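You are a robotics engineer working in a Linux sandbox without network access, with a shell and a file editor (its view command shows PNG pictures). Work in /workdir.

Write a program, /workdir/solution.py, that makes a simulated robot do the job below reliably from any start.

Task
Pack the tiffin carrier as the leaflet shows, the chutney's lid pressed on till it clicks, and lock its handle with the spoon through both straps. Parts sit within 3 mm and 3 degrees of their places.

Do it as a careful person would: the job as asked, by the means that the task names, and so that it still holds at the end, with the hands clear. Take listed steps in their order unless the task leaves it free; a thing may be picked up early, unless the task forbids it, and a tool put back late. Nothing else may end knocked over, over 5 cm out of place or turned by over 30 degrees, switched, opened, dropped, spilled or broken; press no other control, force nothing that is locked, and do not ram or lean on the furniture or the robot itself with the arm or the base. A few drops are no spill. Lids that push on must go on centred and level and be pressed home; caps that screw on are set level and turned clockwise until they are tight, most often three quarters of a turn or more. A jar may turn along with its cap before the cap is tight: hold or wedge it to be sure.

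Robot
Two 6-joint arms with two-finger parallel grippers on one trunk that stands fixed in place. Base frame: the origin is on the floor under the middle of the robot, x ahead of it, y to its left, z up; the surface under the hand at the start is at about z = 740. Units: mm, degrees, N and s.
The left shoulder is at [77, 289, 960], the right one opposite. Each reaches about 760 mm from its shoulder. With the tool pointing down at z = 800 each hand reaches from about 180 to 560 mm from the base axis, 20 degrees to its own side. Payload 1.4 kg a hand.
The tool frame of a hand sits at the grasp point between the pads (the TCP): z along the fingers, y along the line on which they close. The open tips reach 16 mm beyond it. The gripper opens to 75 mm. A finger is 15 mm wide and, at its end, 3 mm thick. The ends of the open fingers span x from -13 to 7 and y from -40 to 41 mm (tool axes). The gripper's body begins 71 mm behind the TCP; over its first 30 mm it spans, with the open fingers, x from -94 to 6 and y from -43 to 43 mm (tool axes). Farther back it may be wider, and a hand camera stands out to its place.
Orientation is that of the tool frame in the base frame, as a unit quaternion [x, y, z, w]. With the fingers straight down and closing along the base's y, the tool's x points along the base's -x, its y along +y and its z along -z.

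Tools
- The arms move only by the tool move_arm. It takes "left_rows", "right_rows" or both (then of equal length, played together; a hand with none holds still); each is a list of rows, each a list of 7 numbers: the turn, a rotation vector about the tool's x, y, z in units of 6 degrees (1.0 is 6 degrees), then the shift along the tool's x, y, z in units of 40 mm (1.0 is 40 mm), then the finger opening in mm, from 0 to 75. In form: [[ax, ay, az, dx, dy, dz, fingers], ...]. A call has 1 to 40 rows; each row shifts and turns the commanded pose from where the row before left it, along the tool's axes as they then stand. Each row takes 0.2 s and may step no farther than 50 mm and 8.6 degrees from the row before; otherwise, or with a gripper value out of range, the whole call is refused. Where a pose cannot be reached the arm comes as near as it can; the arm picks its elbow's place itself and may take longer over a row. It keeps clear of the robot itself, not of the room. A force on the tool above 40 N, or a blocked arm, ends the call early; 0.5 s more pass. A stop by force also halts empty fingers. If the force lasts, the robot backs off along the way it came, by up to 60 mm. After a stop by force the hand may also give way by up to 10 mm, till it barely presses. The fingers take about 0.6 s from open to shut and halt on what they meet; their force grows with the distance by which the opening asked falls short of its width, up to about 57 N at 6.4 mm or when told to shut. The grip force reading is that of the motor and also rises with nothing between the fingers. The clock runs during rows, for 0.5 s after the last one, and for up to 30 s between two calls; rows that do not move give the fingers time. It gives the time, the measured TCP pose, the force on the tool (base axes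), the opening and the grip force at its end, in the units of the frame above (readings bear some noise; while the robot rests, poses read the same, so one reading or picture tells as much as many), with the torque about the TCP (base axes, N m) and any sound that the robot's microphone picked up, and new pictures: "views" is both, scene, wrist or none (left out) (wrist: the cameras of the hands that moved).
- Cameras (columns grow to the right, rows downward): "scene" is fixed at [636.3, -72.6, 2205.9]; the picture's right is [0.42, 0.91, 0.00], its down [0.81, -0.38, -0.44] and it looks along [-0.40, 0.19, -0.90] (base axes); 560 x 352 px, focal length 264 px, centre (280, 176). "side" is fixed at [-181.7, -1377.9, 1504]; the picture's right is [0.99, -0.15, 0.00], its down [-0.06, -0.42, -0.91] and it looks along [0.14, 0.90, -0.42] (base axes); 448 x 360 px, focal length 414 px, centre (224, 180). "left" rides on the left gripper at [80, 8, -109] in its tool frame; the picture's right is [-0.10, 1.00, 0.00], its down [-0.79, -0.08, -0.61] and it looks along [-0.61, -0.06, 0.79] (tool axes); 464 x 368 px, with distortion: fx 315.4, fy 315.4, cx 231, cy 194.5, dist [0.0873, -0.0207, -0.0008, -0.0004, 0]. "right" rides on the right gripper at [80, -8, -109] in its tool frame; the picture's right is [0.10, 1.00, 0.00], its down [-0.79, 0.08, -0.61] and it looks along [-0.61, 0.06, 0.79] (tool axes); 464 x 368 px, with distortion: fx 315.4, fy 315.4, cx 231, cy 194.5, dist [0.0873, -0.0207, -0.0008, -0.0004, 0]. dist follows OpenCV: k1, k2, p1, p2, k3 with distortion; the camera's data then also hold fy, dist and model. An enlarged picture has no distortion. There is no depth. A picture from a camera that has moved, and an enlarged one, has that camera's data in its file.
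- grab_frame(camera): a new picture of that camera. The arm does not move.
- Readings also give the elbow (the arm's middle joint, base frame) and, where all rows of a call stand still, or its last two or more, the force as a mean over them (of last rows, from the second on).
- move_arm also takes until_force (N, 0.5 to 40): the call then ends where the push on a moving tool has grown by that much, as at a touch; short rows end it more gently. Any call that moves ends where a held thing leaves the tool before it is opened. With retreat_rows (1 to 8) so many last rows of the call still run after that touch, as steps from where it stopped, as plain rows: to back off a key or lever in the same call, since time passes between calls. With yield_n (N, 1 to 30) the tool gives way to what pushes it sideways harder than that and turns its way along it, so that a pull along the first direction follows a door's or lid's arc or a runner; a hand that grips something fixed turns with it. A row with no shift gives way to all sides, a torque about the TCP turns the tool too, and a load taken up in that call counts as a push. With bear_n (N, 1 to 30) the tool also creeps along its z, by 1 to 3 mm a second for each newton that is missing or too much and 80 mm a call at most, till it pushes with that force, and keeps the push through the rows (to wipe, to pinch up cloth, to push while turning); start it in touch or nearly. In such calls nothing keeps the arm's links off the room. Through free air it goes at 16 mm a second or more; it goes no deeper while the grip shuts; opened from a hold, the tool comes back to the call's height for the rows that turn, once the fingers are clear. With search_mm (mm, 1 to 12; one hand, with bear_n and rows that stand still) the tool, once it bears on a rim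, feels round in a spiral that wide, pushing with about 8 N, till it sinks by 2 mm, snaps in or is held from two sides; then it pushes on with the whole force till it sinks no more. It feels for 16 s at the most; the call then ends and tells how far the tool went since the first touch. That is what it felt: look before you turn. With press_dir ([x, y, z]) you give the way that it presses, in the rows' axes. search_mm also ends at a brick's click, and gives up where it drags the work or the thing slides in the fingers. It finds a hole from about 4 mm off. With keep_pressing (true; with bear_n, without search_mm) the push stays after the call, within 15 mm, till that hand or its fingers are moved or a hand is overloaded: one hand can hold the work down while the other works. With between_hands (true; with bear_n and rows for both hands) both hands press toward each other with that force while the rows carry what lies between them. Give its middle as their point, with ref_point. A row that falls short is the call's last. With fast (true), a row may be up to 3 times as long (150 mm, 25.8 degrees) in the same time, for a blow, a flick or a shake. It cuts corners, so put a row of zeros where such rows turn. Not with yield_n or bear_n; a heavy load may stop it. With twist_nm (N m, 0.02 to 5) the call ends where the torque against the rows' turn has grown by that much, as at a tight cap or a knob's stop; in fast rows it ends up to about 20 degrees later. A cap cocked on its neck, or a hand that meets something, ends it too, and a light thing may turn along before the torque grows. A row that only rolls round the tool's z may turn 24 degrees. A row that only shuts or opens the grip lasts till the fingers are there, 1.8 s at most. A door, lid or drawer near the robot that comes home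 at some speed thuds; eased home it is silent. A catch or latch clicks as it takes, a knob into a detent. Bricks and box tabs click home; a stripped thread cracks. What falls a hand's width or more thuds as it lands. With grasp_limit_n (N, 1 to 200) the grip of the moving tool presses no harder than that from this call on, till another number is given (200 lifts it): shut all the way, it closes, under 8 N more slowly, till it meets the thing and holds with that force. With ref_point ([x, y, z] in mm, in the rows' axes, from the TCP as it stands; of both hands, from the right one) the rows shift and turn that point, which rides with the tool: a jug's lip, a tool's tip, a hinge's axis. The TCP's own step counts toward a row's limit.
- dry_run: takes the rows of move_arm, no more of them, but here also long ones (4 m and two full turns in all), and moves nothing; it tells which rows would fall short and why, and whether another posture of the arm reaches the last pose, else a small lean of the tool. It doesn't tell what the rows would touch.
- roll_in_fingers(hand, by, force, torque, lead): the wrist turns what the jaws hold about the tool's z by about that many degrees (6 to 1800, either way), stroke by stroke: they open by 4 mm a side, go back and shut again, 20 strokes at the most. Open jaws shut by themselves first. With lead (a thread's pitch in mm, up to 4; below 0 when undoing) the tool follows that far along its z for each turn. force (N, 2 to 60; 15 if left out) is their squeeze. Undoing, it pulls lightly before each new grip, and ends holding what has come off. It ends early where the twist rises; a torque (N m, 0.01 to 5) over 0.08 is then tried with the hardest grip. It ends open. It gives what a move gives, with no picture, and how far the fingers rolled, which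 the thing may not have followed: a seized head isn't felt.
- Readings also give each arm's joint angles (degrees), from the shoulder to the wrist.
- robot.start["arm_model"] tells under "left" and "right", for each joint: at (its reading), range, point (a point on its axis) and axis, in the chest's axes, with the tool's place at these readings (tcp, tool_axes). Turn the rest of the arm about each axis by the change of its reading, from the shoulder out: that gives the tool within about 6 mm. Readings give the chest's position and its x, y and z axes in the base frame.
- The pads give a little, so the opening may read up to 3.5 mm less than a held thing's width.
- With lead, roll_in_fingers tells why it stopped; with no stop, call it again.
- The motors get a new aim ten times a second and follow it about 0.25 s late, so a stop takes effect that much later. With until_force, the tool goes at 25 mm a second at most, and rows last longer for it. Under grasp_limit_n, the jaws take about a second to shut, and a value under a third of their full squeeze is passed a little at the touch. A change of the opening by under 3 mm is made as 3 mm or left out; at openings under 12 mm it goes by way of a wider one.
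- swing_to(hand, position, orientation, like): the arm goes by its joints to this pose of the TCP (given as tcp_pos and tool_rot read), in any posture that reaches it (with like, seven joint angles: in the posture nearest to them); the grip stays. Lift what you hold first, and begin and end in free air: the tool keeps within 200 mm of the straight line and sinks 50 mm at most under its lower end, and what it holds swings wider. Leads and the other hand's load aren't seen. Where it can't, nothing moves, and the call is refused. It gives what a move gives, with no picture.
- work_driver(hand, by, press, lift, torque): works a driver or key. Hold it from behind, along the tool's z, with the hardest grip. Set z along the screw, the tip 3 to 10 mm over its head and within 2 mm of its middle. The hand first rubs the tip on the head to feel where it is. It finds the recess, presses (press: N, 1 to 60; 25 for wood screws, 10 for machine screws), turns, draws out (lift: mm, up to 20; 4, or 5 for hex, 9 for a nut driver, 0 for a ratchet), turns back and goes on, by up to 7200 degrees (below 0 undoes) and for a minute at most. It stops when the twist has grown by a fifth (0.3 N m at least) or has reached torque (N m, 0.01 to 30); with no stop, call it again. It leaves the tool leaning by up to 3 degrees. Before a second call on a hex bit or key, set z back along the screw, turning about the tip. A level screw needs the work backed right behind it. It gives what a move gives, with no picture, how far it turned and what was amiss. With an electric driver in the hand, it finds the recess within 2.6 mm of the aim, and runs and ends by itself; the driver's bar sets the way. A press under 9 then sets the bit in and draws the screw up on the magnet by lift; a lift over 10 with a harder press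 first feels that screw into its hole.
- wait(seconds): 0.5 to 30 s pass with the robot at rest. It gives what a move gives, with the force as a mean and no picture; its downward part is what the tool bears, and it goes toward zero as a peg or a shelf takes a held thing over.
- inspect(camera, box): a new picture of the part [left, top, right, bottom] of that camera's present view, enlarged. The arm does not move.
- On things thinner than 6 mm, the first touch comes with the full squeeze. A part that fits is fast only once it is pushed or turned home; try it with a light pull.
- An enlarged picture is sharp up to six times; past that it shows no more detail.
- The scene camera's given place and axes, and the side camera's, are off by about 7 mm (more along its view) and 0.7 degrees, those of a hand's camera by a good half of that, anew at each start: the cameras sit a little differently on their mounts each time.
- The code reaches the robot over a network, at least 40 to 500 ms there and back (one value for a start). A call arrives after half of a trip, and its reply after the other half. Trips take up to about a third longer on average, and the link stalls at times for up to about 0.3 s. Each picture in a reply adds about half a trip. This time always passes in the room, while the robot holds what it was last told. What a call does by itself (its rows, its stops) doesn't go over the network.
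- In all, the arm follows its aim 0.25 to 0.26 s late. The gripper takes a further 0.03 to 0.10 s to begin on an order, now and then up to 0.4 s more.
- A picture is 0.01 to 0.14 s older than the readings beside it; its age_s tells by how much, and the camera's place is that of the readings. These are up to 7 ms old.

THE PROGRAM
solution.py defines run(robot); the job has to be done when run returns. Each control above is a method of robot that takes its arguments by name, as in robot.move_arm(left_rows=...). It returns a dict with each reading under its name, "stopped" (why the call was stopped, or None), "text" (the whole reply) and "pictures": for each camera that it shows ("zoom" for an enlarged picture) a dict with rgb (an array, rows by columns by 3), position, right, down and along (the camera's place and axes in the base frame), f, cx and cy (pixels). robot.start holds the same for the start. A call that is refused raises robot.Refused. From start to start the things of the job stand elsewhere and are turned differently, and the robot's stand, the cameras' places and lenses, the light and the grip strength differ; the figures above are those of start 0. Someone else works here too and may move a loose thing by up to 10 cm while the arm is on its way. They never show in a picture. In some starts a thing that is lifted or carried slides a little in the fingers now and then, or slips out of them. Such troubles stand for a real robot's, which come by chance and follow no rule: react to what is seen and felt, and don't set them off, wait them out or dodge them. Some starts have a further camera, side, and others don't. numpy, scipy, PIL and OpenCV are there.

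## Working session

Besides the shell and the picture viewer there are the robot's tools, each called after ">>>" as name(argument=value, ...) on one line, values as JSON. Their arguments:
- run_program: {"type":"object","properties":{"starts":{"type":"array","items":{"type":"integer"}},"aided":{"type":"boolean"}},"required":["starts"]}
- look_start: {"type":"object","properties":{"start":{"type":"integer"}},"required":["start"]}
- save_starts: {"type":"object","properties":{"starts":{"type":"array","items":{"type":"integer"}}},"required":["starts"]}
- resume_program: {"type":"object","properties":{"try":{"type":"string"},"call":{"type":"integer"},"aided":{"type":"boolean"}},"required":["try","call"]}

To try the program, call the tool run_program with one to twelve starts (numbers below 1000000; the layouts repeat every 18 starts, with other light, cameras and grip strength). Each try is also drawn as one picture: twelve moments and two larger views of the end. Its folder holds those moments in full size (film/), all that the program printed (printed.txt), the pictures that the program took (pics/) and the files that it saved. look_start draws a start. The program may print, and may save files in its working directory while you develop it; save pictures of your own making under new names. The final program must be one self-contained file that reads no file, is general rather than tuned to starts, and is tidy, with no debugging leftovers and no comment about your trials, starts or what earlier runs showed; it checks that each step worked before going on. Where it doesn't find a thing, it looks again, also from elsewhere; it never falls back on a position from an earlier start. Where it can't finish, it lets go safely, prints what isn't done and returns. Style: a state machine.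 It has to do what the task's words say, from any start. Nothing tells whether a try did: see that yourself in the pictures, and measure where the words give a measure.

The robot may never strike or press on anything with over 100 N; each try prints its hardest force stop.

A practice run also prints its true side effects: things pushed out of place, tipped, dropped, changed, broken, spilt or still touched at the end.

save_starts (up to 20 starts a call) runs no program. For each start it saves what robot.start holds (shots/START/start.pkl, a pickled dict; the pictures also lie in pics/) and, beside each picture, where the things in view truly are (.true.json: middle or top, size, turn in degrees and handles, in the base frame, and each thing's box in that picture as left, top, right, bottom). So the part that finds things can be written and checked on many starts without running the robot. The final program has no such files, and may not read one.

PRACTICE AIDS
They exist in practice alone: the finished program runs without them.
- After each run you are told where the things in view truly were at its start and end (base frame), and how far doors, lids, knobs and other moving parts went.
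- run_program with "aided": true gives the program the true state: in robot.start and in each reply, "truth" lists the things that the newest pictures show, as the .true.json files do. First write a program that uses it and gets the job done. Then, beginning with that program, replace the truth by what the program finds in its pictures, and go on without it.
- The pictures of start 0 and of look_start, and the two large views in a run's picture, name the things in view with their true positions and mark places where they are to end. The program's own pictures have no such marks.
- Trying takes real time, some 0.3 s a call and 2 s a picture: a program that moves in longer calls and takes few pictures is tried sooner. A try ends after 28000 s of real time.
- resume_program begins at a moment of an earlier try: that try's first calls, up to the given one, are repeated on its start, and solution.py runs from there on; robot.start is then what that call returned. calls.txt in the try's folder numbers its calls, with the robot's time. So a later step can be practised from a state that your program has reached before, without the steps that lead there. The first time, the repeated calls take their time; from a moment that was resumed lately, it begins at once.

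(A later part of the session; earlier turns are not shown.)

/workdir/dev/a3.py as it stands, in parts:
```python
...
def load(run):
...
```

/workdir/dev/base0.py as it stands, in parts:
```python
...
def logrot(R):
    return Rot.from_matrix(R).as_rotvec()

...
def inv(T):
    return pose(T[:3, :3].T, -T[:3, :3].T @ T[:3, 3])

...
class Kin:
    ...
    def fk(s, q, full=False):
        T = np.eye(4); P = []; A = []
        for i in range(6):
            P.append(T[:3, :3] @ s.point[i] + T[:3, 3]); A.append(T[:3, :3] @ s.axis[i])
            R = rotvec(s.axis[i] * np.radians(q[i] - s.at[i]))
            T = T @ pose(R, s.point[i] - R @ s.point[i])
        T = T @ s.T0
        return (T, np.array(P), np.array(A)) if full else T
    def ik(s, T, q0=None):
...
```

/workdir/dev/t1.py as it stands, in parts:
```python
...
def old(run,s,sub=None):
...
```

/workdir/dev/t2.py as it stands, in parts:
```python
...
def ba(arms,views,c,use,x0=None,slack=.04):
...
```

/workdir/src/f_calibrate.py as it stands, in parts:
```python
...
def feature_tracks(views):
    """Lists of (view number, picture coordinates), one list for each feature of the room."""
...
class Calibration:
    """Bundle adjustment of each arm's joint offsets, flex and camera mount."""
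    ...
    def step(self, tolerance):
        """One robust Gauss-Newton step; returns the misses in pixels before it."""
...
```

View /workdir/dev/m1.png

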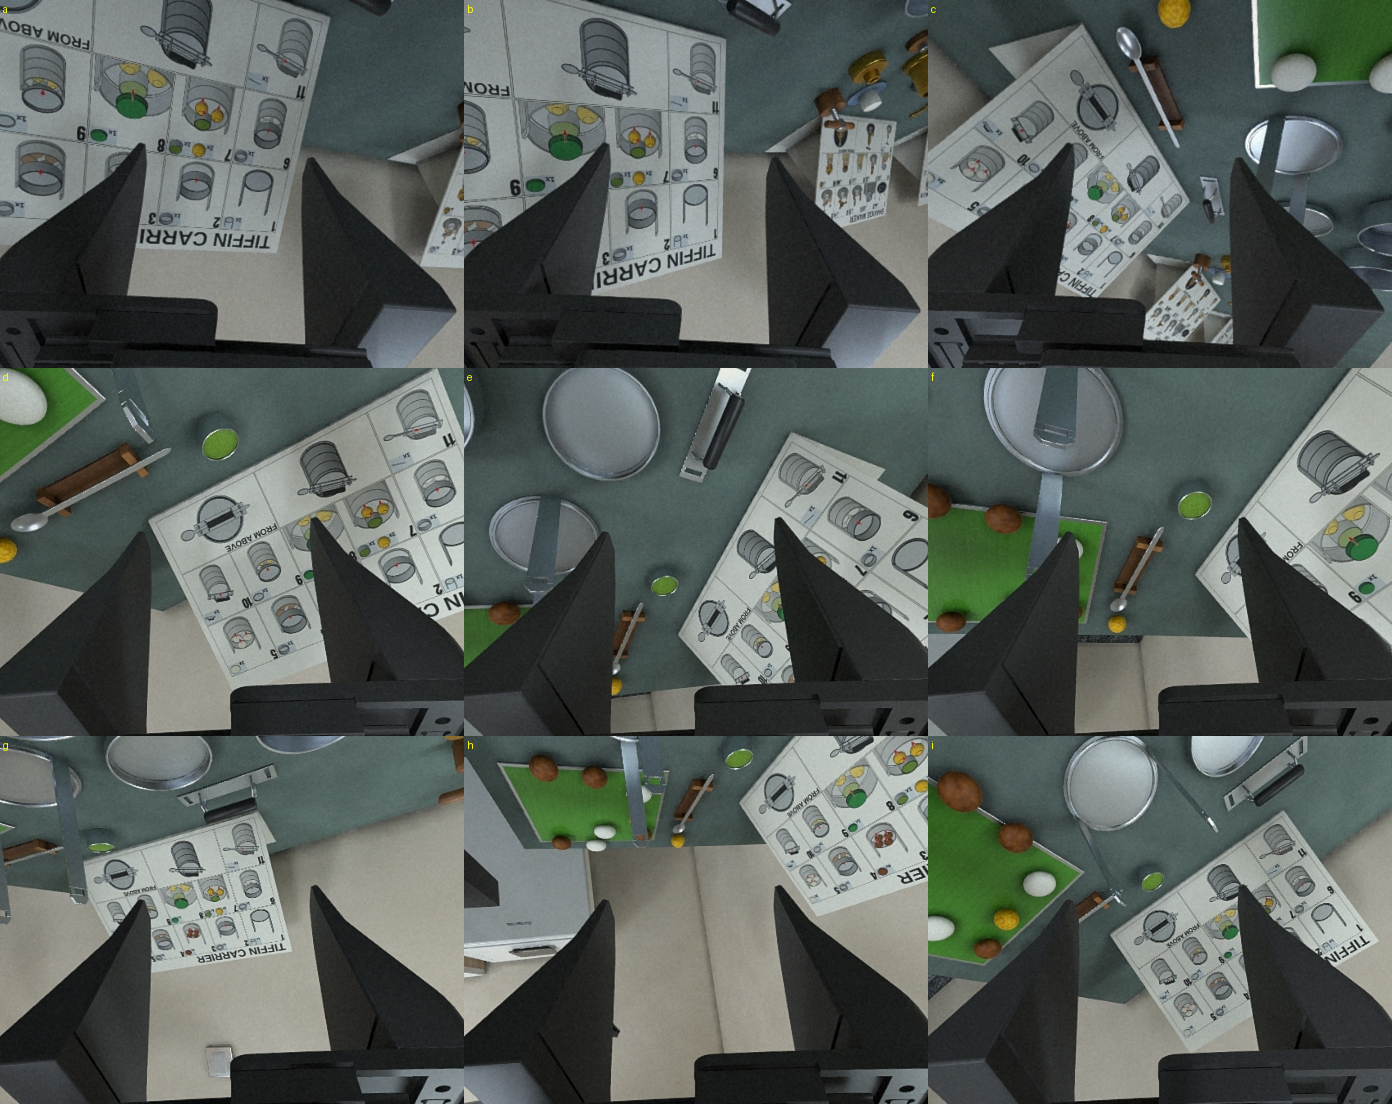

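```bash
cd /workdir && cat dev/a3.py; sed -n 1,200p dev/sfm.py
```

```text
import sys; sys.path.insert(0,'dev')
from sfm import *
from scipy.optimize import least_squares
def fkb(k,Q,extra=None):
    n=len(Q);T=np.tile(np.eye(4),(n,1,1));P=[];A=[]
    for i in range(6):
        if extra is not None: T=T@pose(rotvec(np.radians(extra[i,3:])),k.point[i]-rotvec(np.radians(extra[i,3:]))@k.point[i]+extra[i,:3])
        P.append(T[:,:3,:3]@k.point[i]+T[:,:3,3]);A.append(T[:,:3,:3]@k.axis[i])
        M=np.tile(np.eye(4),(n,1,1));M[:,:3,:3]=Rot.from_rotvec(k.axis[i]*np.radians(Q[:,i:i+1]-k.at[i])).as_matrix();M[:,:3,3]=k.point[i]-M[:,:3,:3]@k.point[i]
        T=T@M
    return T@k.T0,np.stack(P,1),np.stack(A,1)
def grav(k,Q):
    T,P,A=fkb(k,Q)
    hand=T[:,:3,:3]@np.array([-35,0,-100.])+T[:,:3,3]
    ms=[(1,1.47,(P[:,1]+P[:,2])/2),(2,.98,(P[:,2]+P[:,3])/2),(3,.47,P[:,4]),(4,.4,P[:,5]),(5,.65,hand)]
    tau=np.zeros((len(Q),6))
    for l,m,c in ms:
        for j in range(l+1): tau[:,j]+=np.einsum('ni,ni->n',A[:,j],np.cross(c-P[:,j],[0,0,-9.81*m/1000]))
    return tau
def load(run):
    D=pickle.load(open(f'runs/{run}/log.pkl','rb'));S=pickle.load(open(f'runs/{run}/sfm.pkl','rb'));d={}
    for h in('left','right'):
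        k=Kin(D['model'][h],np.array([0,0,960.]),np.eye(3));idx=[i for i,p in enumerate(D['log']) if p['cam']==h]
        Q=np.array([np.array(D['log'][i]['reading'][h+'_joint angles'])[[0,1,3,4,5,6]] for i in idx])
        X=[inv(k.fk(q))@S['T0'][i] for q,i in zip(Q,idx)];X=pose(Rot.from_matrix(np.array(X)[:,:3,:3]).mean().as_matrix(),np.mean(X,0)[:3,3])
        Q=np.array([k.ik(S['T0'][i]@inv(X),q) for q,i in zip(Q,idx)])
        sg=np.sign(np.diff(Q,axis=0,prepend=Q[:1]*0))
        for a,i in enumerate(idx):
            t=D['log'][i]['tag']
            if t!='r': sg[a]=-int(t[1:])*np.array([1,-1,1,1,1,1])
        W=[np.linalg.cholesky(np.linalg.inv(np.linalg.inv(S['info'][i])+np.diag([.2**2]*3+[np.radians(.04)**2]*3))).T for i in idx]
        d[h]=dict(k=k,Q=Q,X=X,T=S['T'][idx],W=np.array(W),tau=grav(k,Q),sg=sg,good=np.array([np.sqrt(np.trace(np.linalg.inv(S['info'][i])[:3,:3]))<.9 for i in idx]))
    return d
def P6(v): return pose(rotvec(np.radians(v[3:])),v[:3])
SZ=dict(off=6,cam=6,comp=6,gain=6,back=6,base=6,geo=36,sgn=6,sin=12)
SD=dict(off=[5]*6,cam=[5]*3+[1]*3,comp=[1]*6,gain=[.05]*6,back=[.3]*6,base=[5]*3+[2]*3,geo=([2]*3+[1]*3)*6,sgn=[.3]*6,sin=[1]*12)
def fit(d,use):
    def unp(x):
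        o={};i=7
        for h in d:
            o[h]={u:np.zeros(SZ[u]) for u in SZ}
            for u in use: o[h][u]=x[i:i+SZ[u]];i+=SZ[u]
        return o
    sd=np.r_[[30]*3,[5]*3,.05,np.concatenate([SD[u] for h in d for u in use])]
    def res(x,raw=False):
        o=unp(x);out=[]
        for h,a in d.items():
            p=o[h];Q=a['Q'];Q=Q+p['off']+p['comp']*a['tau']+p['gain']*(Q-Q.mean(0))+p['back']*a['sg']+p['sgn']*np.tanh(a['tau']/.02)+p['sin'][:6]*np.sin(np.radians(Q))+p['sin'][6:]*np.cos(np.radians(Q))
            B=pose(None,a['k'].point[0]);M=B@P6(p['base'])@inv(B)@fkb(a['k'],Q,p['geo'].reshape(6,6) if 'geo' in use else None)[0]@a['X']@P6(p['cam'])
            G=pose(None,[400,0,900]);M=P6(x[:6])@inv(G)@M;M[:,:3,3]*=1+x[6];M=G@M
            e=np.c_[a['T'][:,:3,3]-M[:,:3,3],Rot.from_matrix(a['T'][:,:3,:3]@np.swapaxes(M[:,:3,:3],1,2)).as_rotvec()]
            out.append(e[a['good']]*[1,1,1,57.3,57.3,57.3] if raw else np.einsum('nij,nj->ni',a['W'],e).ravel())
        return out if raw else np.r_[np.concatenate(out),x/sd]
    s=least_squares(res,np.zeros(len(sd)),x_scale=sd,loss='soft_l1',f_scale=2,max_nfev=15)
    print(use,'cost %.0f'%s.cost,[(np.median(np.abs(e),0)*1.48) for e in res(s.x,True)])
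    return s.x,unp(s.x)
if __name__=='__main__':
  for run in ('005_start12','005_start0','005_start4'):
    d=load(run);print('=====',run,[a['good'].sum() for a in d.values()])
    for use in (['off','cam'],['off','cam','comp'],['off','cam','comp','base'],['off','cam','comp','gain'],['off','cam','comp','back','sgn'],['off','cam','comp','back','sgn','gain'],['off','cam','comp','back','sgn','geo']):
        x,o=fit(d,use)
        if len(use)==5:
            print('   G',x[:6],'%.4f'%x[6])
            for h in o: print('  ',h,{u:o[h][u] for u in use})
import sys; sys.path.insert(0,'dev')
from base0 import *
import scipy.sparse as sp, scipy.sparse.linalg as spl
np.set_printoptions(suppress=True,linewidth=160,precision=2)
def Kof(p): return np.array([[p['f'],0,p['cx']],[0,p.get('fy',p['f']),p['cy']],[0,0,1]])
def camT(p): return pose(Rot.from_matrix(np.array([p['right'],p['down'],p['along']]).T).as_matrix(),p['position'])
def norm(p,uv): return cv2.undistortPoints(np.asarray(uv,float).reshape(-1,1,2)+OFF,Kof(p),np.array(p.get('dist',np.zeros(5)))).reshape(-1,2)
OFF=0.5
def skew(v):
    S=np.zeros(v.shape[:-1]+(3,3));S[...,0,1]=-v[...,2];S[...,0,2]=v[...,1];S[...,1,2]=-v[...,0];return S-np.swapaxes(S,-1,-2)
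def tri(Ts,xy):
    d=np.einsum('nij,nj->ni',Ts[:,:3,:3],np.c_[xy,np.ones(len(xy))]);d/=np.linalg.norm(d,axis=1)[:,None]
    A=np.eye(3)-d[:,:,None]*d[:,None,:]
    return np.linalg.solve(A.sum(0)+1e-9*np.eye(3),np.einsum('nij,nj->i',A,Ts[:,:3,3])),np.linalg.eigvalsh(A.sum(0))[0]
def main(run):
    D=pickle.load(open(f'runs/{run}/log.pkl','rb'));L=D['log']
    masks={}
    for h in('left','right'):
        g=np.array([p['rgb'].max(2) for p in L if p['cam']==h]);m=(np.percentile(g,60,axis=0)<65).astype(np.uint8);m[310:]=1
        masks[h]=1-cv2.dilate(m,np.ones((13,13),np.uint8))
    sift=cv2.SIFT_create(700,contrastThreshold=0.02,enable_precise_upscale=True)
    F=[]
    for p in L:
        kp,d=sift.detectAndCompute(cv2.cvtColor(p['rgb'],cv2.COLOR_RGB2GRAY),masks[p['cam']])
        d=np.sqrt(d/d.sum(1,keepdims=True));F.append((norm(p,[k.pt for k in kp]),d))
    T0=np.array([camT(p) for p in L]);n=len(L)
    par={}
    def find(a):
        while par.setdefault(a,a)!=a: par[a]=par.setdefault(par[a],par[a]);a=par[a]
        return a
    edges=[]
    for i in range(n):
        for j in range(i):
            S=F[i][1]@F[j][1].T
            if min(S.shape)<10: continue
            b=S.argmax(1);s1=S[np.arange(len(b)),b];mut=S.argmax(0)[b]==np.arange(len(b));S[np.arange(len(b)),b]=0;s2=S.max(1)
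            ok=np.where(mut&((1-s1)<0.5*(1-s2)))[0]
            if len(ok)<14: continue
            E,m=cv2.findEssentialMat(F[i][0][ok],F[j][0][b[ok]],np.eye(3),cv2.RANSAC,0.99,0.8/315,200)
            if m is None or m.sum()<12 or m.mean()<.5: continue
            for a in ok[m.ravel()>0]: edges.append((-s1[a],(i,a),(j,b[a])))
    ims={}
    for _,a,b in sorted(edges):
        ra,rb=find(a),find(b)
        if ra==rb: continue
        A,B=ims.setdefault(ra,{a[0]}),ims.setdefault(rb,{b[0]})
        if A&B: continue
        par[ra]=rb;B|=A
    tr={}
    for a in list(par): tr.setdefault(find(a),[]).append(a)
    X=[];ci=[];pi=[];xy=[];anch=[]
    for t in tr.values():
        if len(t)<4: continue
        c=[a for a,_ in t];u=np.array([F[a][0][b] for a,b in t]);x,e=tri(T0[c],u)
        if e<0.05 or (np.einsum('ni,ni->n',x-T0[c,:3,3],T0[c,:3,2])<80).any(): continue
        ci+=c;pi+=[len(X)]*len(c);xy+=list(u);X.append(x);anch.append(0)
    # food anchors
    for k in range(5,14):
        x=np.array(L[0]['truth'][k]['centre']);name=L[0]['truth'][k]['name']
        for i,p in enumerate(L):
            bx=p['truth'][k].get('box')
            if not bx or bx[0]<6 or bx[1]<6 or bx[2]>457 or bx[3]>300 or not masks[p['cam']][bx[1]-3:bx[3]+3,bx[0]-3:bx[2]+3].all(): continue
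            c=p['rgb'][bx[1]-4:bx[3]+5,bx[0]-4:bx[2]+5].astype(np.float32)
            s=c.min(2) if 'idli' in name else (c[...,0]-c[...,1]*.5-c[...,2]*.5)/(c.sum(2)+20) if 0 else (c[...,0]-c[...,1])/(c[...,0]+c[...,1]+10)
            if 'idli' in name: continue
            s=cv2.resize(cv2.GaussianBlur(s,(0,0),.7),None,fx=4,fy=4)
            th=(np.median(np.r_[s[0],s[-1],s[:,0],s[:,-1]])+np.median(s[s.shape[0]*2//5:s.shape[0]*3//5,s.shape[1]*2//5:s.shape[1]*3//5]))/2
            cs,_=cv2.findContours((s>th).astype(np.uint8),cv2.RETR_EXTERNAL,cv2.CHAIN_APPROX_NONE)
            if not cs: continue
            cc=max(cs,key=cv2.contourArea)
            if len(cc)<30 or cv2.contourArea(cc)<.96*cv2.contourArea(cv2.convexHull(cc)): continue
            (u,v),(a,b),_=cv2.fitEllipse(cc)
            z=(x-T0[i,:3,3])@T0[i,:3,2]
            if not .8<np.sqrt(a*b)/4*z/315/35<1.25: continue
            ci.append(i);pi.append(len(X));xy.append(norm(p,[(u+.5)/4-.5+bx[0]-4,(v+.5)/4-.5+bx[1]-4])[0])
        X.append(x);anch.append(1)
    X=np.array(X);X0=X.copy();ci=np.array(ci);pi=np.array(pi);xy=np.array(xy);anch=np.array(anch);T=T0.copy();m=len(X);N=len(ci)
    for it,c in enumerate([30,20,10,10,5,5,3,2,1,1,.7,.7,.7,.7,.7,.7]):
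        R=T[ci,:3,:3];d=X[pi]-T[ci,:3,3];y=np.einsum('nji,nj->ni',R,d);y[:,2]=np.maximum(y[:,2],20);r=315*(y[:,:2]/y[:,2:]-xy)
        P=np.zeros((N,2,3));P[:,0,0]=P[:,1,1]=1/y[:,2];P[:,:,2]=-y[:,:2]/y[:,2:]**2;JX=315*P@np.swapaxes(R,1,2)
        J=np.concatenate([-JX,JX@skew(d),JX],2);e=np.linalg.norm(r,axis=1);w=np.sqrt(1/(1+(e/c)**2))/(.4*c)
        cols=np.concatenate([ci[:,None]*6+np.arange(6),6*n+pi[:,None]*3+np.arange(3)],1)
        A=sp.csr_matrix(((J*w[:,None,None]).ravel(),(np.repeat(np.arange(2*N),9),np.repeat(cols,2,0).ravel())),shape=(2*N,6*n+3*m))
        pw=np.r_[np.tile([1/60**2]*3+[1/.4**2]*3,n),np.repeat(np.where(anch,1/.5**2,1e-6),3)]
        pr=np.r_[np.array([np.r_[a[:3,3]-b[:3,3],logrot(a[:3,:3]@b[:3,:3].T)] for a,b in zip(T,T0)]).ravel(),((X-X0)*anch[:,None]).ravel()]
        H=(A.T@A+sp.diags(pw)).tocsr();g=A.T@(r*w[:,None]).ravel()+pw*pr
        V=sp.bsr_matrix(H[6*n:,6*n:],blocksize=(3,3));V.data=np.linalg.inv(V.data);W=H[:6*n,6*n:];WV=W@V
        S=(H[:6*n,:6*n]-WV@W.T).toarray();dc=-np.linalg.solve(S,g[:6*n]-WV@g[6*n:]);dx=-V@(g[6*n:]+W.T@dc)
        X+=dx.reshape(-1,3)
        for i in range(n): T[i,:3,3]+=dc[6*i:6*i+3];T[i,:3,:3]=rotvec(dc[6*i+3:6*i+6])@T[i,:3,:3]
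    print(run,m,N,'median px',np.median(e),'anchor',np.median(e[anch[pi]==1]),(anch[pi]==1).sum());print((X-X0)[anch==1].T)
    C=np.linalg.inv(S);info=[H[6*i:6*i+6,6*i:6*i+6].toarray() for i in range(n)]
    pickle.dump(dict(T=T,T0=T0,X=X,info=info,C=C,S=S),open(f'runs/{run}/sfm.pkl','wb'))
if __name__=='__main__':
    for r in sys.argv[1:]: main(r)
```

```bash
cd /workdir && export OMP_NUM_THREADS=1 OPENBLAS_NUM_THREADS=1 && cat > /tmp/s.py <<'E'
import sys; sys.path.insert(0,'dev')
from a3 import *
for run,h in (('005_start0','right'),('005_start4','left')):
    d=load(run); a=d[h]
    print(run,h)
    rows=[]
    for i in range(90):
        Tt=a['T'][i]@inv(a['X']); q=a['k'].ik(Tt,a['Q'][i])
        if q is None or not a['good'][i]: continue
        Tr=a['k'].fk(a['Q'][i])
        rows.append((a['Q'][i][2],i,a['Q'][i].round(),q-a['Q'][i],(Tt-Tr)[:3,3],np.degrees(logrot(Tr[:3,:3].T@Tt[:3,:3]))))
    rows.sort(key=lambda r:r[0])
    for r in rows[:12]+rows[12::6]: print(*r[1:])
E
python3 /tmp/s.py
```

```text
005_start0 right
33 [ 41.  55.  25.  68. 101.  18.] [-0.69 -0.35  1.41 -2.79 -1.61  1.24] [ 6.91  4.35 -0.57] [-1.69 -1.1   2.13]
32 [ 41.  53.  26.  68. 102.  19.] [-0.47 -0.91  2.32 -3.24 -1.42  1.3 ] [5.45 5.32 0.55] [-1.67 -1.24  2.05]
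34 [ 41.  53.  27.  68. 102.  19.] [-0.41 -1.18  2.82 -3.45 -1.42  1.34] [4.6  5.51 0.36] [-1.71 -1.21  2.04]
31 [ 41.  53.  28.  67. 101.  18.] [-0.55 -1.42  3.27 -3.69 -1.53  1.31] [5.09 4.37 0.51] [-1.72 -1.24  2.09]
35 [ 41.  54.  28.  66. 101.  19.] [-0.42 -1.54  3.5  -3.75 -1.49  1.3 ] [3.98 4.94 0.25] [-1.75 -1.19  1.96]
41 [ 39.  35.  47.  77. 139.  48.] [ 0.52 -1.74  3.12 -3.48 -1.12  1.71] [-0.06  9.39 -1.36] [-2.18 -0.16  2.98]
65 [40. 42. 50. 81. 85. 15.] [ 0.41 -3.08  5.77 -5.43 -0.93  1.44] [-2.03  7.15 -2.18] [-1.68 -2.33  0.78]
64 [28. 42. 53. 51. 73.  9.] [ 0.11 -2.05  3.45 -3.27 -1.07  1.27] [-2.36  4.25  4.47] [-1.41 -1.54  0.61]
10 [ 35.  29.  55.  53. 103.   9.] [ 0.15 -1.3   1.69 -2.33 -1.52  1.39] [-1.35  7.24  5.16] [-1.92 -1.63  1.7 ]
54 [21. 36. 59. 55. 78. 16.] [-0.01 -1.45  2.27 -2.79 -1.05  1.14] [0.87 4.28 4.24] [-1.55 -1.55  0.71]
37 [ 29.  21.  60.  72. 100.  48.] [ 0.29 -1.3   1.64 -2.71 -1.32  1.13] [1.07 8.18 4.79] [-2.75 -0.47  1.25]
83 [ 47.  34.  62.  74. 123.  82.] [ 0.26 -1.87  2.72 -3.4  -1.35  1.09] [-0.96  7.73  1.58] [-2.44  1.11  2.26]
75 [ 18.  18.  63.  77. 116.  13.] [ 0.32 -1.53  2.23 -3.16 -1.15  1.49] [ 3.18  7.65 -0.06] [-1.79 -1.99  2.29]
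22 [-15.  22.  78.  60.  45. -80.] [-0.22 -1.14  1.35 -1.39 -0.76  0.25] [-0.66  0.46  3.55] [ 0.86 -0.84 -0.44]
12 [44. -7. 87. 75. 80. 15.] [ 0.13 -0.9   0.16 -1.7  -1.21  1.27] [-0.52  6.43  6.22] [-1.86 -1.96  0.72]
46 [ 19.   8.  93.  42.  94. -11.] [ 0.09 -1.1   0.93 -1.84 -1.34  1.32] [0.66 6.12 4.97] [-1.03 -2.23  1.37]
87 [ 35.  15. 101.  13.  83.   6.] [ 0.28 -1.59  1.68 -2.12 -1.12  1.47] [-5.01  4.7   7.69] [-1.57 -1.83  1.05]
67 [ 64.   8. 103.  33. 117.  15.] [ 0.9  -1.19  0.9  -1.7  -1.04  1.95] [-7.56  8.42  4.29] [-2.09 -1.59  2.2 ]
9 [-18.   5. 106.  39.  44. -74.] [-0.31 -1.05  0.48 -0.48 -0.93  0.11] [-1.15  0.64  5.96] [ 0.66 -1.   -0.47]
61 [ 18. -12. 114.  41.  80.   5.] [ 0.08 -1.16  0.13 -1.09 -1.21  0.98] [0.47 5.03 8.17] [-1.45 -1.93  0.51]
1 [ 41.  -8. 121.  14.  92. -19.] [ 0.63 -1.81  1.04 -1.31 -0.86  1.76] [-6.35  5.3   7.71] [-0.66 -2.41  1.44]
14 [ 35. -14. 124.  27.  79. -13.] [ 0.54 -1.69  0.56 -1.05 -1.02  1.49] [-4.29  5.83  8.33] [-0.93 -2.3   0.69]
53 [ -2. -33. 134.  27.  90. -22.] [-0.33 -1.28 -0.71 -0.01 -1.49  0.87] [ 0.93  3.24 10.94] [-0.4  -2.31  1.03]
52 [ -2. -34. 136.  28.  90. -22.] [-0.15 -1.11 -0.89  0.1  -1.5   0.9 ] [ 1.68  4.19 10.84] [-0.57 -2.28  0.97]
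005_start4 left
4 [  9.  42.  36.  80.  93. -59.] [ 1.02  0.72 -1.67  7.06  1.15  1.49] [-25.1   -1.57  -4.33] [ 4.73  3.85 -0.18]
80 [ 42.  43.  46.  62. 113.  13.] [-1.16  2.65 -4.65  7.31  1.55 -1.32] [-2.36 22.66 -4.07] [-3.16  4.7   2.49]
73 [-12.  30.  51.  68.  63. -43.] [ 1.22  0.9  -1.48  5.03  0.59  2.05] [-14.53 -12.5   -6.62] [ 2.97  3.31 -3.1 ]
78 [ 15.  26.  53.  74.  74. -17.] [ 0.37  1.54 -1.96  5.06  1.61  0.96] [-12.62   4.78  -7.27] [-0.09  4.8  -1.82]
11 [  4.  28.  53.  63.  91. -27.] [ 0.78  2.25 -3.9   7.1   1.06  1.07] [-15.4   -3.1   -7.59] [ 1.88  5.12 -0.25]
9 [ 42.  35.  54.  59. 110.  33.] [-1.47  2.8  -4.06  6.12  1.77 -1.67] [ 3.2  22.55 -8.38] [-4.77  2.9   2.23]
63 [ 11.  30.  57.  80.  85. -70.] [ 0.8   1.38 -2.02  5.57  0.75  1.13] [-17.09  -0.56  -2.87] [ 4.44  2.31 -0.73]
12 [ 14.  36.  57.  76.  74. -10.] [-0.09  2.24 -4.06  6.55  1.04  0.65] [-11.96   6.11   1.99] [-0.3   4.64 -1.98]
76 [ 44.  27.  60.  66. 103.  49.] [-2.04  2.96 -3.89  5.69  1.62 -2.17] [ 7.45 23.39 -8.74] [-5.43  1.53  1.52]
1 [ 16.  26.  65.  58.  62. -40.] [ 0.21  3.23 -5.47  7.1   1.6   0.71] [-6.94  4.45 -5.77] [ 1.65  4.35 -2.75]
7 [ 19.  24.  67.  53.  74. -48.] [ 0.15  3.19 -5.11  6.99  1.67  0.43] [-6.65  5.81 -8.4 ] [ 2.56  4.5  -1.67]
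84 [-15.  13.  69.  83.  46. -85.] [ 2.48  0.68 -0.45  1.9   0.34  4.06] [ -7.41 -17.41  -4.39] [ 3.21  0.16 -3.78]
66 [  5.  23.  70.  57.  84. -42.] [ 1.07  3.08 -5.04  6.85  1.2   1.42] [-9.63 -4.94 -4.43] [ 2.76  4.18 -0.93]
79 [ -5.  14.  81.  44.  91. -19.] [ 1.15  2.4  -2.7   5.14  0.7   1.52] [ -6.98  -8.78 -11.73] [ 1.51  4.59 -0.55]
10 [ 55.  15.  83.  70. 103.  35.] [-2.95  2.95 -2.25  4.25  2.4  -2.69] [15.63 23.65 -6.23] [-5.46  2.98  1.1 ]
65 [ 41.  -2.  93.  52. 100.  11.] [-1.53  3.22 -2.08  3.75  1.13 -1.95] [  6.    13.75 -12.68] [-2.84  4.61  1.62]
74 [  9.  12.  99.  29.  57. -46.] [ 0.36  3.47 -4.9   6.02  1.35  0.77] [ 0.21  0.49 -8.07] [ 2.07  3.61 -3.01]
15 [ -9.   2. 101.  53.  68. -13.] [ 1.62  2.85 -2.55  3.5   0.73  2.6 ] [-2.72 -9.75 -5.34] [ 0.69  4.02 -2.6 ]
56 [ 18.  -0. 106.  28. 101.  26.] [-0.35  3.37 -3.34  4.66  0.86 -0.48] [  0.43   5.56 -11.79] [-3.02  3.7   1.18]
25 [ 40.  -3. 109.  57.  92.  40.] [-2.38  3.76 -2.54  3.54  1.8  -1.94] [ 9.48 16.38 -8.23] [-4.94  2.25 -0.16]
20 [  1.  -4. 112.  56.  78. -34.] [ 1.91  3.85 -3.82  4.32  0.83  2.33] [-2.39 -8.54 -1.51] [ 2.22  4.09 -1.42]
29 [ 23.   1. 115.  24. 115.   4.] [-0.45  4.06 -4.47  5.07  0.99 -0.61] [ 3.16  5.21 -6.35] [-1.54  4.28  2.28]
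40 [ 25. -21. 119.  51.  84.  26.] [-1.26  3.92 -1.    1.68  1.17 -0.9 ] [  4.7    8.61 -14.08] [-3.51  3.3  -0.63]
19 [ 22. -23. 141.   9.  86.   7.] [-0.96  5.92 -2.98  1.91  0.94 -0.8 ] [  9.6    5.81 -16.78] [-2.25  4.57 -0.08]
```

```bash
cd /workdir && export OMP_NUM_THREADS=1 OPENBLAS_NUM_THREADS=1 && cat dev/t2.py; python3 - <<'E'
import pickle
L=pickle.load(open('runs/005_start4/log.pkl','rb'))['log']
p=L[4];print({k:v for k,v in p.items() if k not in('rgb','truth','cmd')});print(p['truth'][:3] if p['truth'] else None)
p=L[100];print({k:v for k,v in p.items() if k not in('rgb','truth','cmd','reading')})
E
```

```text
import sys,os; sys.path.insert(0,'dev')
from t1 import *
import scipy.sparse as sp
SZ=dict(off=6,cam=6,flex=6,gain=6,base=6,geo=36,sgn=6,back=6,intr=4,sin2=12)
SD=dict(off=[4]*6,cam=[4]*3+[.5]*3,flex=[.5]*6,gain=[.02]*6,back=[.1]*6,base=[3]*3+[1]*3,geo=([1.5]*3+[.5]*3)*6,sgn=[.1]*6,intr=[.02]*4,sin2=[.3]*12)
def P6(v): return pose(from_rotvec(v[3:]),v[:3])
def model(a,Q,play,tau,p):
    ch=a.chain;Q=Q+p['off']+(FLEX+p['flex'])*tau+p['gain']*(Q-Q.mean(0))+play*(1+p['back']/GEAR_PLAY)+p['sgn']*np.tanh(tau/.02)+p['sin2'][:6]*np.sin(np.radians(2*Q))+p['sin2'][6:]*np.cos(np.radians(2*Q))
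    B=pose(at=ch.points[0]);m=B@P6(p['base'])@inverse(B)
    for i in range(6):
        B=pose(at=ch.points[i]);m=m@(B@P6(p['geo'][6*i:6*i+6]))@pose(turn(ch.axes[i],Q[:,i]-ch.zero[i]))@inverse(B)
    return m@ch.tool@nudged(a.read_mount,p['cam'])
def ba(arms,views,c,use,x0=None,slack=.04):
    n=len(views);idx=[[i for i,v in enumerate(views) if v.arm is a] for a in arms]
    dat=[(np.array([views[i].q for i in I]),np.array([views[i].play for i in I])) for I in idx];dat=[(q,pl,a.chain.weight_torques(q)) for a,(q,pl) in zip(arms,dat)]
    sd=np.concatenate([SD[u] for u in use]);k=len(sd);x=np.zeros((2,k));S=np.zeros((n,6))
    if x0 is not None: x[:,:x0.shape[1]]=x0
    def unp(x):
        o={u:np.zeros(SZ[u]) for u in SZ};i=0
        for u in use:o[u]=x[i:i+SZ[u]];i+=SZ[u]
        return o
    X=c.points;ci,pi,xy=c.view_index,c.point_index,c.flat;N=len(ci);m=len(X)
    for tol in ([30,20,10,10,5,5,3,3,2,2] if x0 is None else [])+[2,2,1,1,1,1,1]:
        T=np.zeros((n,4,4));G=np.zeros((n,10,2*k+6*n));I4=np.zeros((n,4))
        for ai,(a,I,(q,pl,tau)) in enumerate(zip(arms,idx,dat)):
            T[I]=T0=model(a,q+S[I],pl,tau,unp(x[ai]));I4[I]=unp(x[ai])['intr']
            df=lambda T1:np.c_[T1[:,:3,3]-T0[:,:3,3],to_rotvec(T1[:,:3,:3]@np.swapaxes(T0[:,:3,:3],1,2))]*1e4
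            for j in range(k):
                o=unp(x[ai]+1e-4*np.eye(k)[j]);G[I,:6,ai*k+j]=df(model(a,q+S[I],pl,tau,o));G[I,6:,ai*k+j]=(o['intr']-I4[I])*1e4
            for j in range(6): G[I,:6,2*k+6*np.array(I)+j]=df(model(a,q+S[I]+1e-4*np.eye(6)[j],pl,tau,unp(x[ai])))
        R=T[ci,:3,:3];d=X[pi]-T[ci,:3,3];y=np.einsum('nji,nj->ni',R,d);y[:,2]=np.maximum(y[:,2],20)
        JI=315*np.stack([xy,xy*(xy**2).sum(1,keepdims=True),xy*0+[1,0],xy*0+[0,1]],2)
        r=315*(y[:,:2]/y[:,2:]-xy)+np.einsum('nij,nj->ni',JI,I4[ci])
        P=np.zeros((N,2,3));P[:,0,0]=P[:,1,1]=1/y[:,2];P[:,:,2]=-y[:,:2]/y[:,2:]**2;JX=315*P@np.swapaxes(R,1,2)
        J=np.concatenate([-JX,np.radians(JX@skew(d)),JI,JX],2);e=length(r);w=np.sqrt(1/(1+(e/tol)**2))/(.4*tol)
        cols=np.concatenate([ci[:,None]*10+np.arange(10),10*n+pi[:,None]*3+np.arange(3)],1)
        A=sp.csr_matrix(((J*w[:,None,None]).ravel(),(np.repeat(np.arange(2*N),13),np.repeat(cols,2,0).ravel())),shape=(2*N,10*n+3*m))
        H=(A.T@A+sp.diags(np.r_[np.zeros(10*n),np.full(3*m,1e-6)])).tocsr();g=A.T@(r*w[:,None]).ravel();M=10*n
        V=sp.bsr_matrix(H[M:,M:],blocksize=(3,3));V.data=np.linalg.inv(V.data);W=H[:M,M:];WV=(W@V).toarray()
        Sx=H[:M,:M].toarray()-W@WV.T;G=G.reshape(M,-1);pw=np.r_[sd,sd,np.full(6*n,slack)]**-2.;cur=np.r_[x.ravel(),S.ravel()]
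        dv=-np.linalg.solve(G.T@Sx@G+np.diag(pw),G.T@(g[:M]-WV@g[M:])+pw*cur);X=X-(V@(g[M:]+W.T@(G@dv))).reshape(-1,3)
        x+=dv[:2*k].reshape(2,k);S+=dv[2*k:].reshape(n,6)
    if x0 is None: c.points=X
    print(use[3:],'img %.0f prior %.0f'%((np.log1p(e**2)/.16).sum(),(pw*cur**2).sum()),'slack',S.std(0).round(3).tolist())
    for ai in range(2): print('    ',*[f'{u}={unp(x[ai])[u]*(100 if u in("intr","gain") else 1)}' for u in use if u not in('geo','sin2')])
    return x
if __name__=='__main__':
  for s in map(int,sys.argv[1:]):
    arms,views=old(f'005_start{s}',s);f=f'dev/tracks{s}.pkl'
    if not os.path.exists(f): pickle.dump(feature_tracks(views),open(f,'wb'))
    lib.feature_tracks=lambda v:pickle.load(open(f,'rb'))
    c=Calibration(arms,views);b=['off','cam','flex']
    x=ba(arms,views,c,b)
    for e in (['intr'],['base'],['intr','base'],['intr','base','gain'],['intr','base','sgn','back'],['intr','geo'],): ba(arms,views,c,b+e,x)
{'position': array([ 490.1,  344.6, 1132.1]), 'right': array([0.883 , 0.2859, 0.3721]), 'down': array([-0.037 , -0.7482,  0.6625]), 'along': array([ 0.4678, -0.5987, -0.6501]), 'f': 315.4, 'cx': 231.0, 'cy': 194.5, 'fy': 315.4, 'dist': array([ 0.0873, -0.0207, -0.0008, -0.0004,  0.    ]), 'model': 'radial', 'age_s': 0.041, 'cam': 'left', 'tag': 'r', 'box': None, 'reading': {'stopped': None, 'time': 24.0, 'left_tcp_pos': [554.1, 265.1, 1041.6], 'left_tool_rot': [0.548, 0.812, 0.105, 0.17], 'left_force': [-1.9, -0.7, -2.0], 'left_wrist_torque': [0.02, -0.18, 0.04], 'left_gripper_width': 74.9, 'left_finger_force': 0.0, 'left_joint angles': [9.3, 41.6, 0.0, 35.8, 79.7, 92.8, -59.1], 'left_elbow': [253.0, 268.0, 1157.0], 'right_tcp_pos': [354.1, -435.5, 1103.2], 'right_tool_rot': [0.207, 0.922, -0.071, 0.32], 'right_force': [1.3, 0.9, -0.7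], 'right_wrist_torque': [0.05, 0.06, -0.03], 'right_gripper_width': 74.9, 'right_finger_force': 0.1, 'right_joint angles': [-24.7, -9.4, 0.0, 90.2, 60.8, 90.2, 0.5], 'right_elbow': [38.9, -289.9, 1220.0], "left joints allow a turn about the tool's z of": [50.0, -10.0], 'chest position': [-0.1, -0.1, 960.0], 'chest axes': [[1.0, 0.0, 0.0], [0.0, 1.0, 0.0], [0.0, 0.0, 1.0]], 'truth': [{'name': 'carrier frame', 'centre': [466.0, 66.0, 824.0], 'size': [130.0, 130.0, 168.0], 'yaw': -92.0, 'tilt': 0, 'foot_top_z': [740.0, 908.0]}, {'name': 'tiffin tin', 'centre': [351.0, 227.0, 763.0], 'size': [120.0, 120.0, 47.0], 'yaw': 95.0, 'tilt': 0, 'foot_top_z': [740.0, 787.0]}, {'name': 'tiffin tin', 'centre': [341.0, 396.0, 763.0], 'size': [120.0, 120.0, 47.0], 'yaw': 100.0, 'tilt': 0, 'foot_top_z': [740.0, 787.0]}, {'name': 'tiffin tin', 'centre': [508.0, 407.0, 763.0], 'size': [120.0, 120.0, 47.0], 'yaw': 79.0, 'tilt': 0, 'foot_top_z': [740.0, 787.0]}, {'name': 'shallow tiffin lid', 'centre': [521.0, 228.0, 748.0], 'size': [120.0, 120.0, 17.0], 'yaw': 96.0, 'tilt': 0, 'foot_top_z': [740.0, 757.0]}, {'name': 'fried paddu dumpling', 'centre': [340.0, -53.0, 755.0], 'size': [40.0, 38.0, 26.0], 'yaw': -58.0, 'tilt': 17, 'foot_top_z': [735.0, 775.0]}, {'name': 'fried paddu dumpling', 'centre': [508.0, -262.0, 757.0], 'size': [40.0, 38.0, 26.0], 'yaw': 59.0, 'tilt': 0, 'foot_top_z': [744.0, 770.0]}, {'name': 'fried paddu dumpling', 'centre': [328.0, -300.0, 757.0], 'size': [40.0, 38.0, 26.0], 'yaw': -14.0, 'tilt': 0, 'foot_top_z': [744.0, 770.0]}, {'name': 'fried paddu dumpling', 'centre': [412.0, -64.0, 757.0], 'size': [40.0, 38.0, 26.0], 'yaw': 44.0, 'tilt': 0, 'foot_top_z': [744.0, 770.0]}, {'name': 'small idli', 'centre': [423.0, -252.0, 754.0], 'size': [46.0, 44.0, 20.0], 'yaw': 85.0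, 'tilt': 0, 'foot_top_z': [744.0, 764.0]}, {'name': 'small idli', 'centre': [401.0, -320.0, 754.0], 'size': [46.0, 44.0, 20.0], 'yaw': -83.0, 'tilt': 0, 'foot_top_z': [744.0, 764.0]}, {'name': 'small idli', 'centre': [487.0, -110.0, 754.0], 'size': [46.0, 44.0, 20.0], 'yaw': 138.0, 'tilt': 0, 'foot_top_z': [744.0, 764.0]}, {'name': 'boondi laddu', 'centre': [489.0, -190.0, 759.0], 'size': [34.0, 32.0, 30.0], 'yaw': 175.0, 'tilt': 0, 'foot_top_z': [744.0, 774.0]}, {'name': 'boondi laddu', 'centre': [598.0, -298.0, 755.0], 'size': [34.0, 32.0, 30.0], 'yaw': 101.0, 'tilt': 0, 'foot_top_z': [740.0, 770.0]}, {'name': 'chutney cup', 'centre': [637.0, 7.0, 754.0], 'size': [44.0, 44.0, 28.0], 'yaw': 81.0, 'tilt': 0, 'foot_top_z': [740.0, 768.0]}, {'name': 'carrier handle', 'centre': [646.0, 257.0, 763.0], 'size': [149.0, 34.0, 47.0], 'yaw': 83.0, 'tilt': 0, 'foot_top_z': [740.0, 787.0]}]}}
[{'name': 'carrier frame', 'centre': [466.0, 66.0, 824.0], 'size': [130.0, 130.0, 168.0], 'yaw': -92.0, 'tilt': 0, 'foot_top_z': [740.0, 908.0]}, {'name': 'tiffin tin', 'centre': [351.0, 227.0, 763.0], 'size': [120.0, 120.0, 47.0], 'yaw': 95.0, 'tilt': 0, 'foot_top_z': [740.0, 787.0]}, {'name': 'tiffin tin', 'centre': [341.0, 396.0, 763.0], 'size': [120.0, 120.0, 47.0], 'yaw': 100.0, 'tilt': 0, 'foot_top_z': [740.0, 787.0]}]
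{'position': array([ 375.3,  -86.2, 1097.9]), 'right': array([-0.3959,  0.9091, -0.1295]), 'down': array([0.076, 0.173, 0.982]), 'along': array([ 0.9151,  0.3789, -0.1376]), 'f': 315.4, 'cx': 231.0, 'cy': 194.5, 'fy': 315.4, 'dist': array([ 0.0873, -0.0207, -0.0008, -0.0004,  0.    ]), 'model': 'radial', 'age_s': 0.045, 'cam': 'right', 'tag': 'r', 'box': None}
```

```bash
cd /workdir && export OMP_NUM_THREADS=1 OPENBLAS_NUM_THREADS=1 && cat > dev/t3.py <<'E'
import sys,os; sys.path.insert(0,'dev')
from t2 import *
def prune(c,keep):
    cnt=np.bincount(c.point_index[keep],minlength=len(c.points))>=3
    keep=keep&cnt[c.point_index]
    c.view_index,c.flat=c.view_index[keep],c.flat[keep]
    c.point_index=(np.cumsum(cnt)-1)[c.point_index[keep]];c.points=c.points[cnt]
if __name__=='__main__':
  for s in map(int,sys.argv[1:]):
    arms,views=old(f'005_start{s}',s);f=f'dev/tracks{s}.pkl'
    if not os.path.exists(f): pickle.dump(feature_tracks(views),open(f,'wb'))
    lib.feature_tracks=lambda v:pickle.load(open(f,'rb'))
    Calibration.ARM_SPREAD[12:]=[4,4,4,.4,.4,.4];Calibration.ARM_SPREAD[7:12]=.5
    c=Calibration(arms,views);b=['off','cam','flex']
    for t in (40,30,20,10,10,5,5,3): e=c.step(t)
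    print(s,len(e),[(t,(e>t).mean().round(3)) for t in (.5,1,2,5,20,100)])
    prune(c,e<5)
    for t in (2,2,1,1): e=c.step(t)
    prune(c,e<1.5)
    print(s,len(e),[(t,(e>t).mean().round(3)) for t in (.5,1,2,5,20,100)])
    x0=np.array([np.r_[a.offsets,c.values[18*i+12:18*i+18],a.flex-FLEX] for i,a in enumerate(arms)])
    x=ba(arms,views,c,b,x0)
    for e in (['intr'],['intr','base'],['intr','base','sgn','back']): ba(arms,views,c,b+e,x)
E
(python3 dev/t3.py 0 > /tmp/o0.txt 2>&1 &) ; python3 dev/t3.py 4 ; sleep 5; cat /tmp/o0.txt
```

```text
dq [-0.02  0.01 -0.   -0.   -0.02 -0.03] [0.03 0.04 0.07 0.05 0.03 0.04]
4 55554 [(0.5, np.float64(0.556)), (1, np.float64(0.343)), (2, np.float64(0.219)), (5, np.float64(0.152)), (20, np.float64(0.116)), (100, np.float64(0.044))]
4 46704 [(0.5, np.float64(0.395)), (1, np.float64(0.182)), (2, np.float64(0.064)), (5, np.float64(0.004)), (20, np.float64(0.0)), (100, np.float64(0.0))]
[] img 55284 prior 3005 slack [0.051, 0.048, 0.071, 0.099, 0.067, 0.049]
     off=[-2.28  1.25  0.79  6.93  0.56 -0.17] cam=[-0.18  0.47  6.33  0.31 -0.15 -0.01] flex=[ 0.   -0.05 -0.43  0.66  1.14 -0.36]
     off=[ 1.84  0.34 -1.53  0.77 -0.88 -2.73] cam=[ 4.8   0.42 -3.82  0.1   0.2  -0.07] flex=[ 0.   -0.01  0.16 -0.24  0.18  1.04]
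['intr'] img 54529 prior 2878 slack [0.056, 0.046, 0.067, 0.092, 0.067, 0.053]
     off=[-2.09  1.35 -0.6   7.28  0.54 -0.17] cam=[ 3.2   1.19  1.15  0.29 -0.28 -0.03] flex=[ 0.   -0.03 -0.25  0.51  1.18 -0.28] intr=[1.29 0.67 0.02 0.31]
     off=[ 1.71  0.32 -1.32  0.79 -0.89 -2.71] cam=[ 5.78  1.24 -5.46  0.04  0.16 -0.1 ] flex=[ 0.   -0.01  0.12 -0.19  0.15  0.91] intr=[0.44 0.19 0.22 0.13]
['intr', 'base'] img 54394 prior 2552 slack [0.051, 0.045, 0.067, 0.09, 0.059, 0.044]
     off=[-2.15  1.07 -1.37  8.14  0.61 -0.28] cam=[ 3.28  1.47 -2.15  0.29 -0.4  -0.04] flex=[ 0.   -0.03 -0.22  0.28  0.6   0.15] intr=[ 1.31  0.65 -0.    0.42] base=[ 0.21 -1.06 -0.94  0.47  0.23  0.14]
     off=[ 1.71  0.42 -1.05  0.51 -0.85 -2.74] cam=[ 5.99  0.98 -4.41  0.05  0.19 -0.09] flex=[ 0.   -0.    0.11 -0.12  0.43  0.87] intr=[0.45 0.19 0.18 0.13] base=[-0.21  1.06  0.94  0.62 -0.23  0.11]
['intr', 'base', 'sgn', 'back'] img 54325 prior 2400 slack [0.049, 0.043, 0.066, 0.089, 0.052, 0.044]
     off=[-2.16  1.05 -1.31  7.88  0.63 -0.29] cam=[ 3.35  1.44 -1.85  0.29 -0.39 -0.04] flex=[ 0.   -0.02 -0.22  0.32  0.17 -0.08] intr=[ 1.3   0.64 -0.01  0.4 ] base=[ 0.21 -1.06 -0.87  0.43  0.22  0.14] sgn=[ 0.    0.   -0.    0.15  0.09  0.01] back=[ 0.01  0.04  0.01 -0.03 -0.02 -0.02]
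     off=[ 1.71  0.4  -0.89  0.48 -0.86 -2.75] cam=[ 6.02  0.91 -4.34  0.05  0.19 -0.09] flex=[ 0.   -0.    0.09 -0.11  0.14 -0.01] intr=[0.45 0.2  0.17 0.12] base=[-0.21  1.06  0.87  0.58 -0.22  0.11] sgn=[ 0.    0.   -0.    0.    0.06  0.03] back=[ 0.01  0.02 -0.01  0.    0.01  0.01]
```

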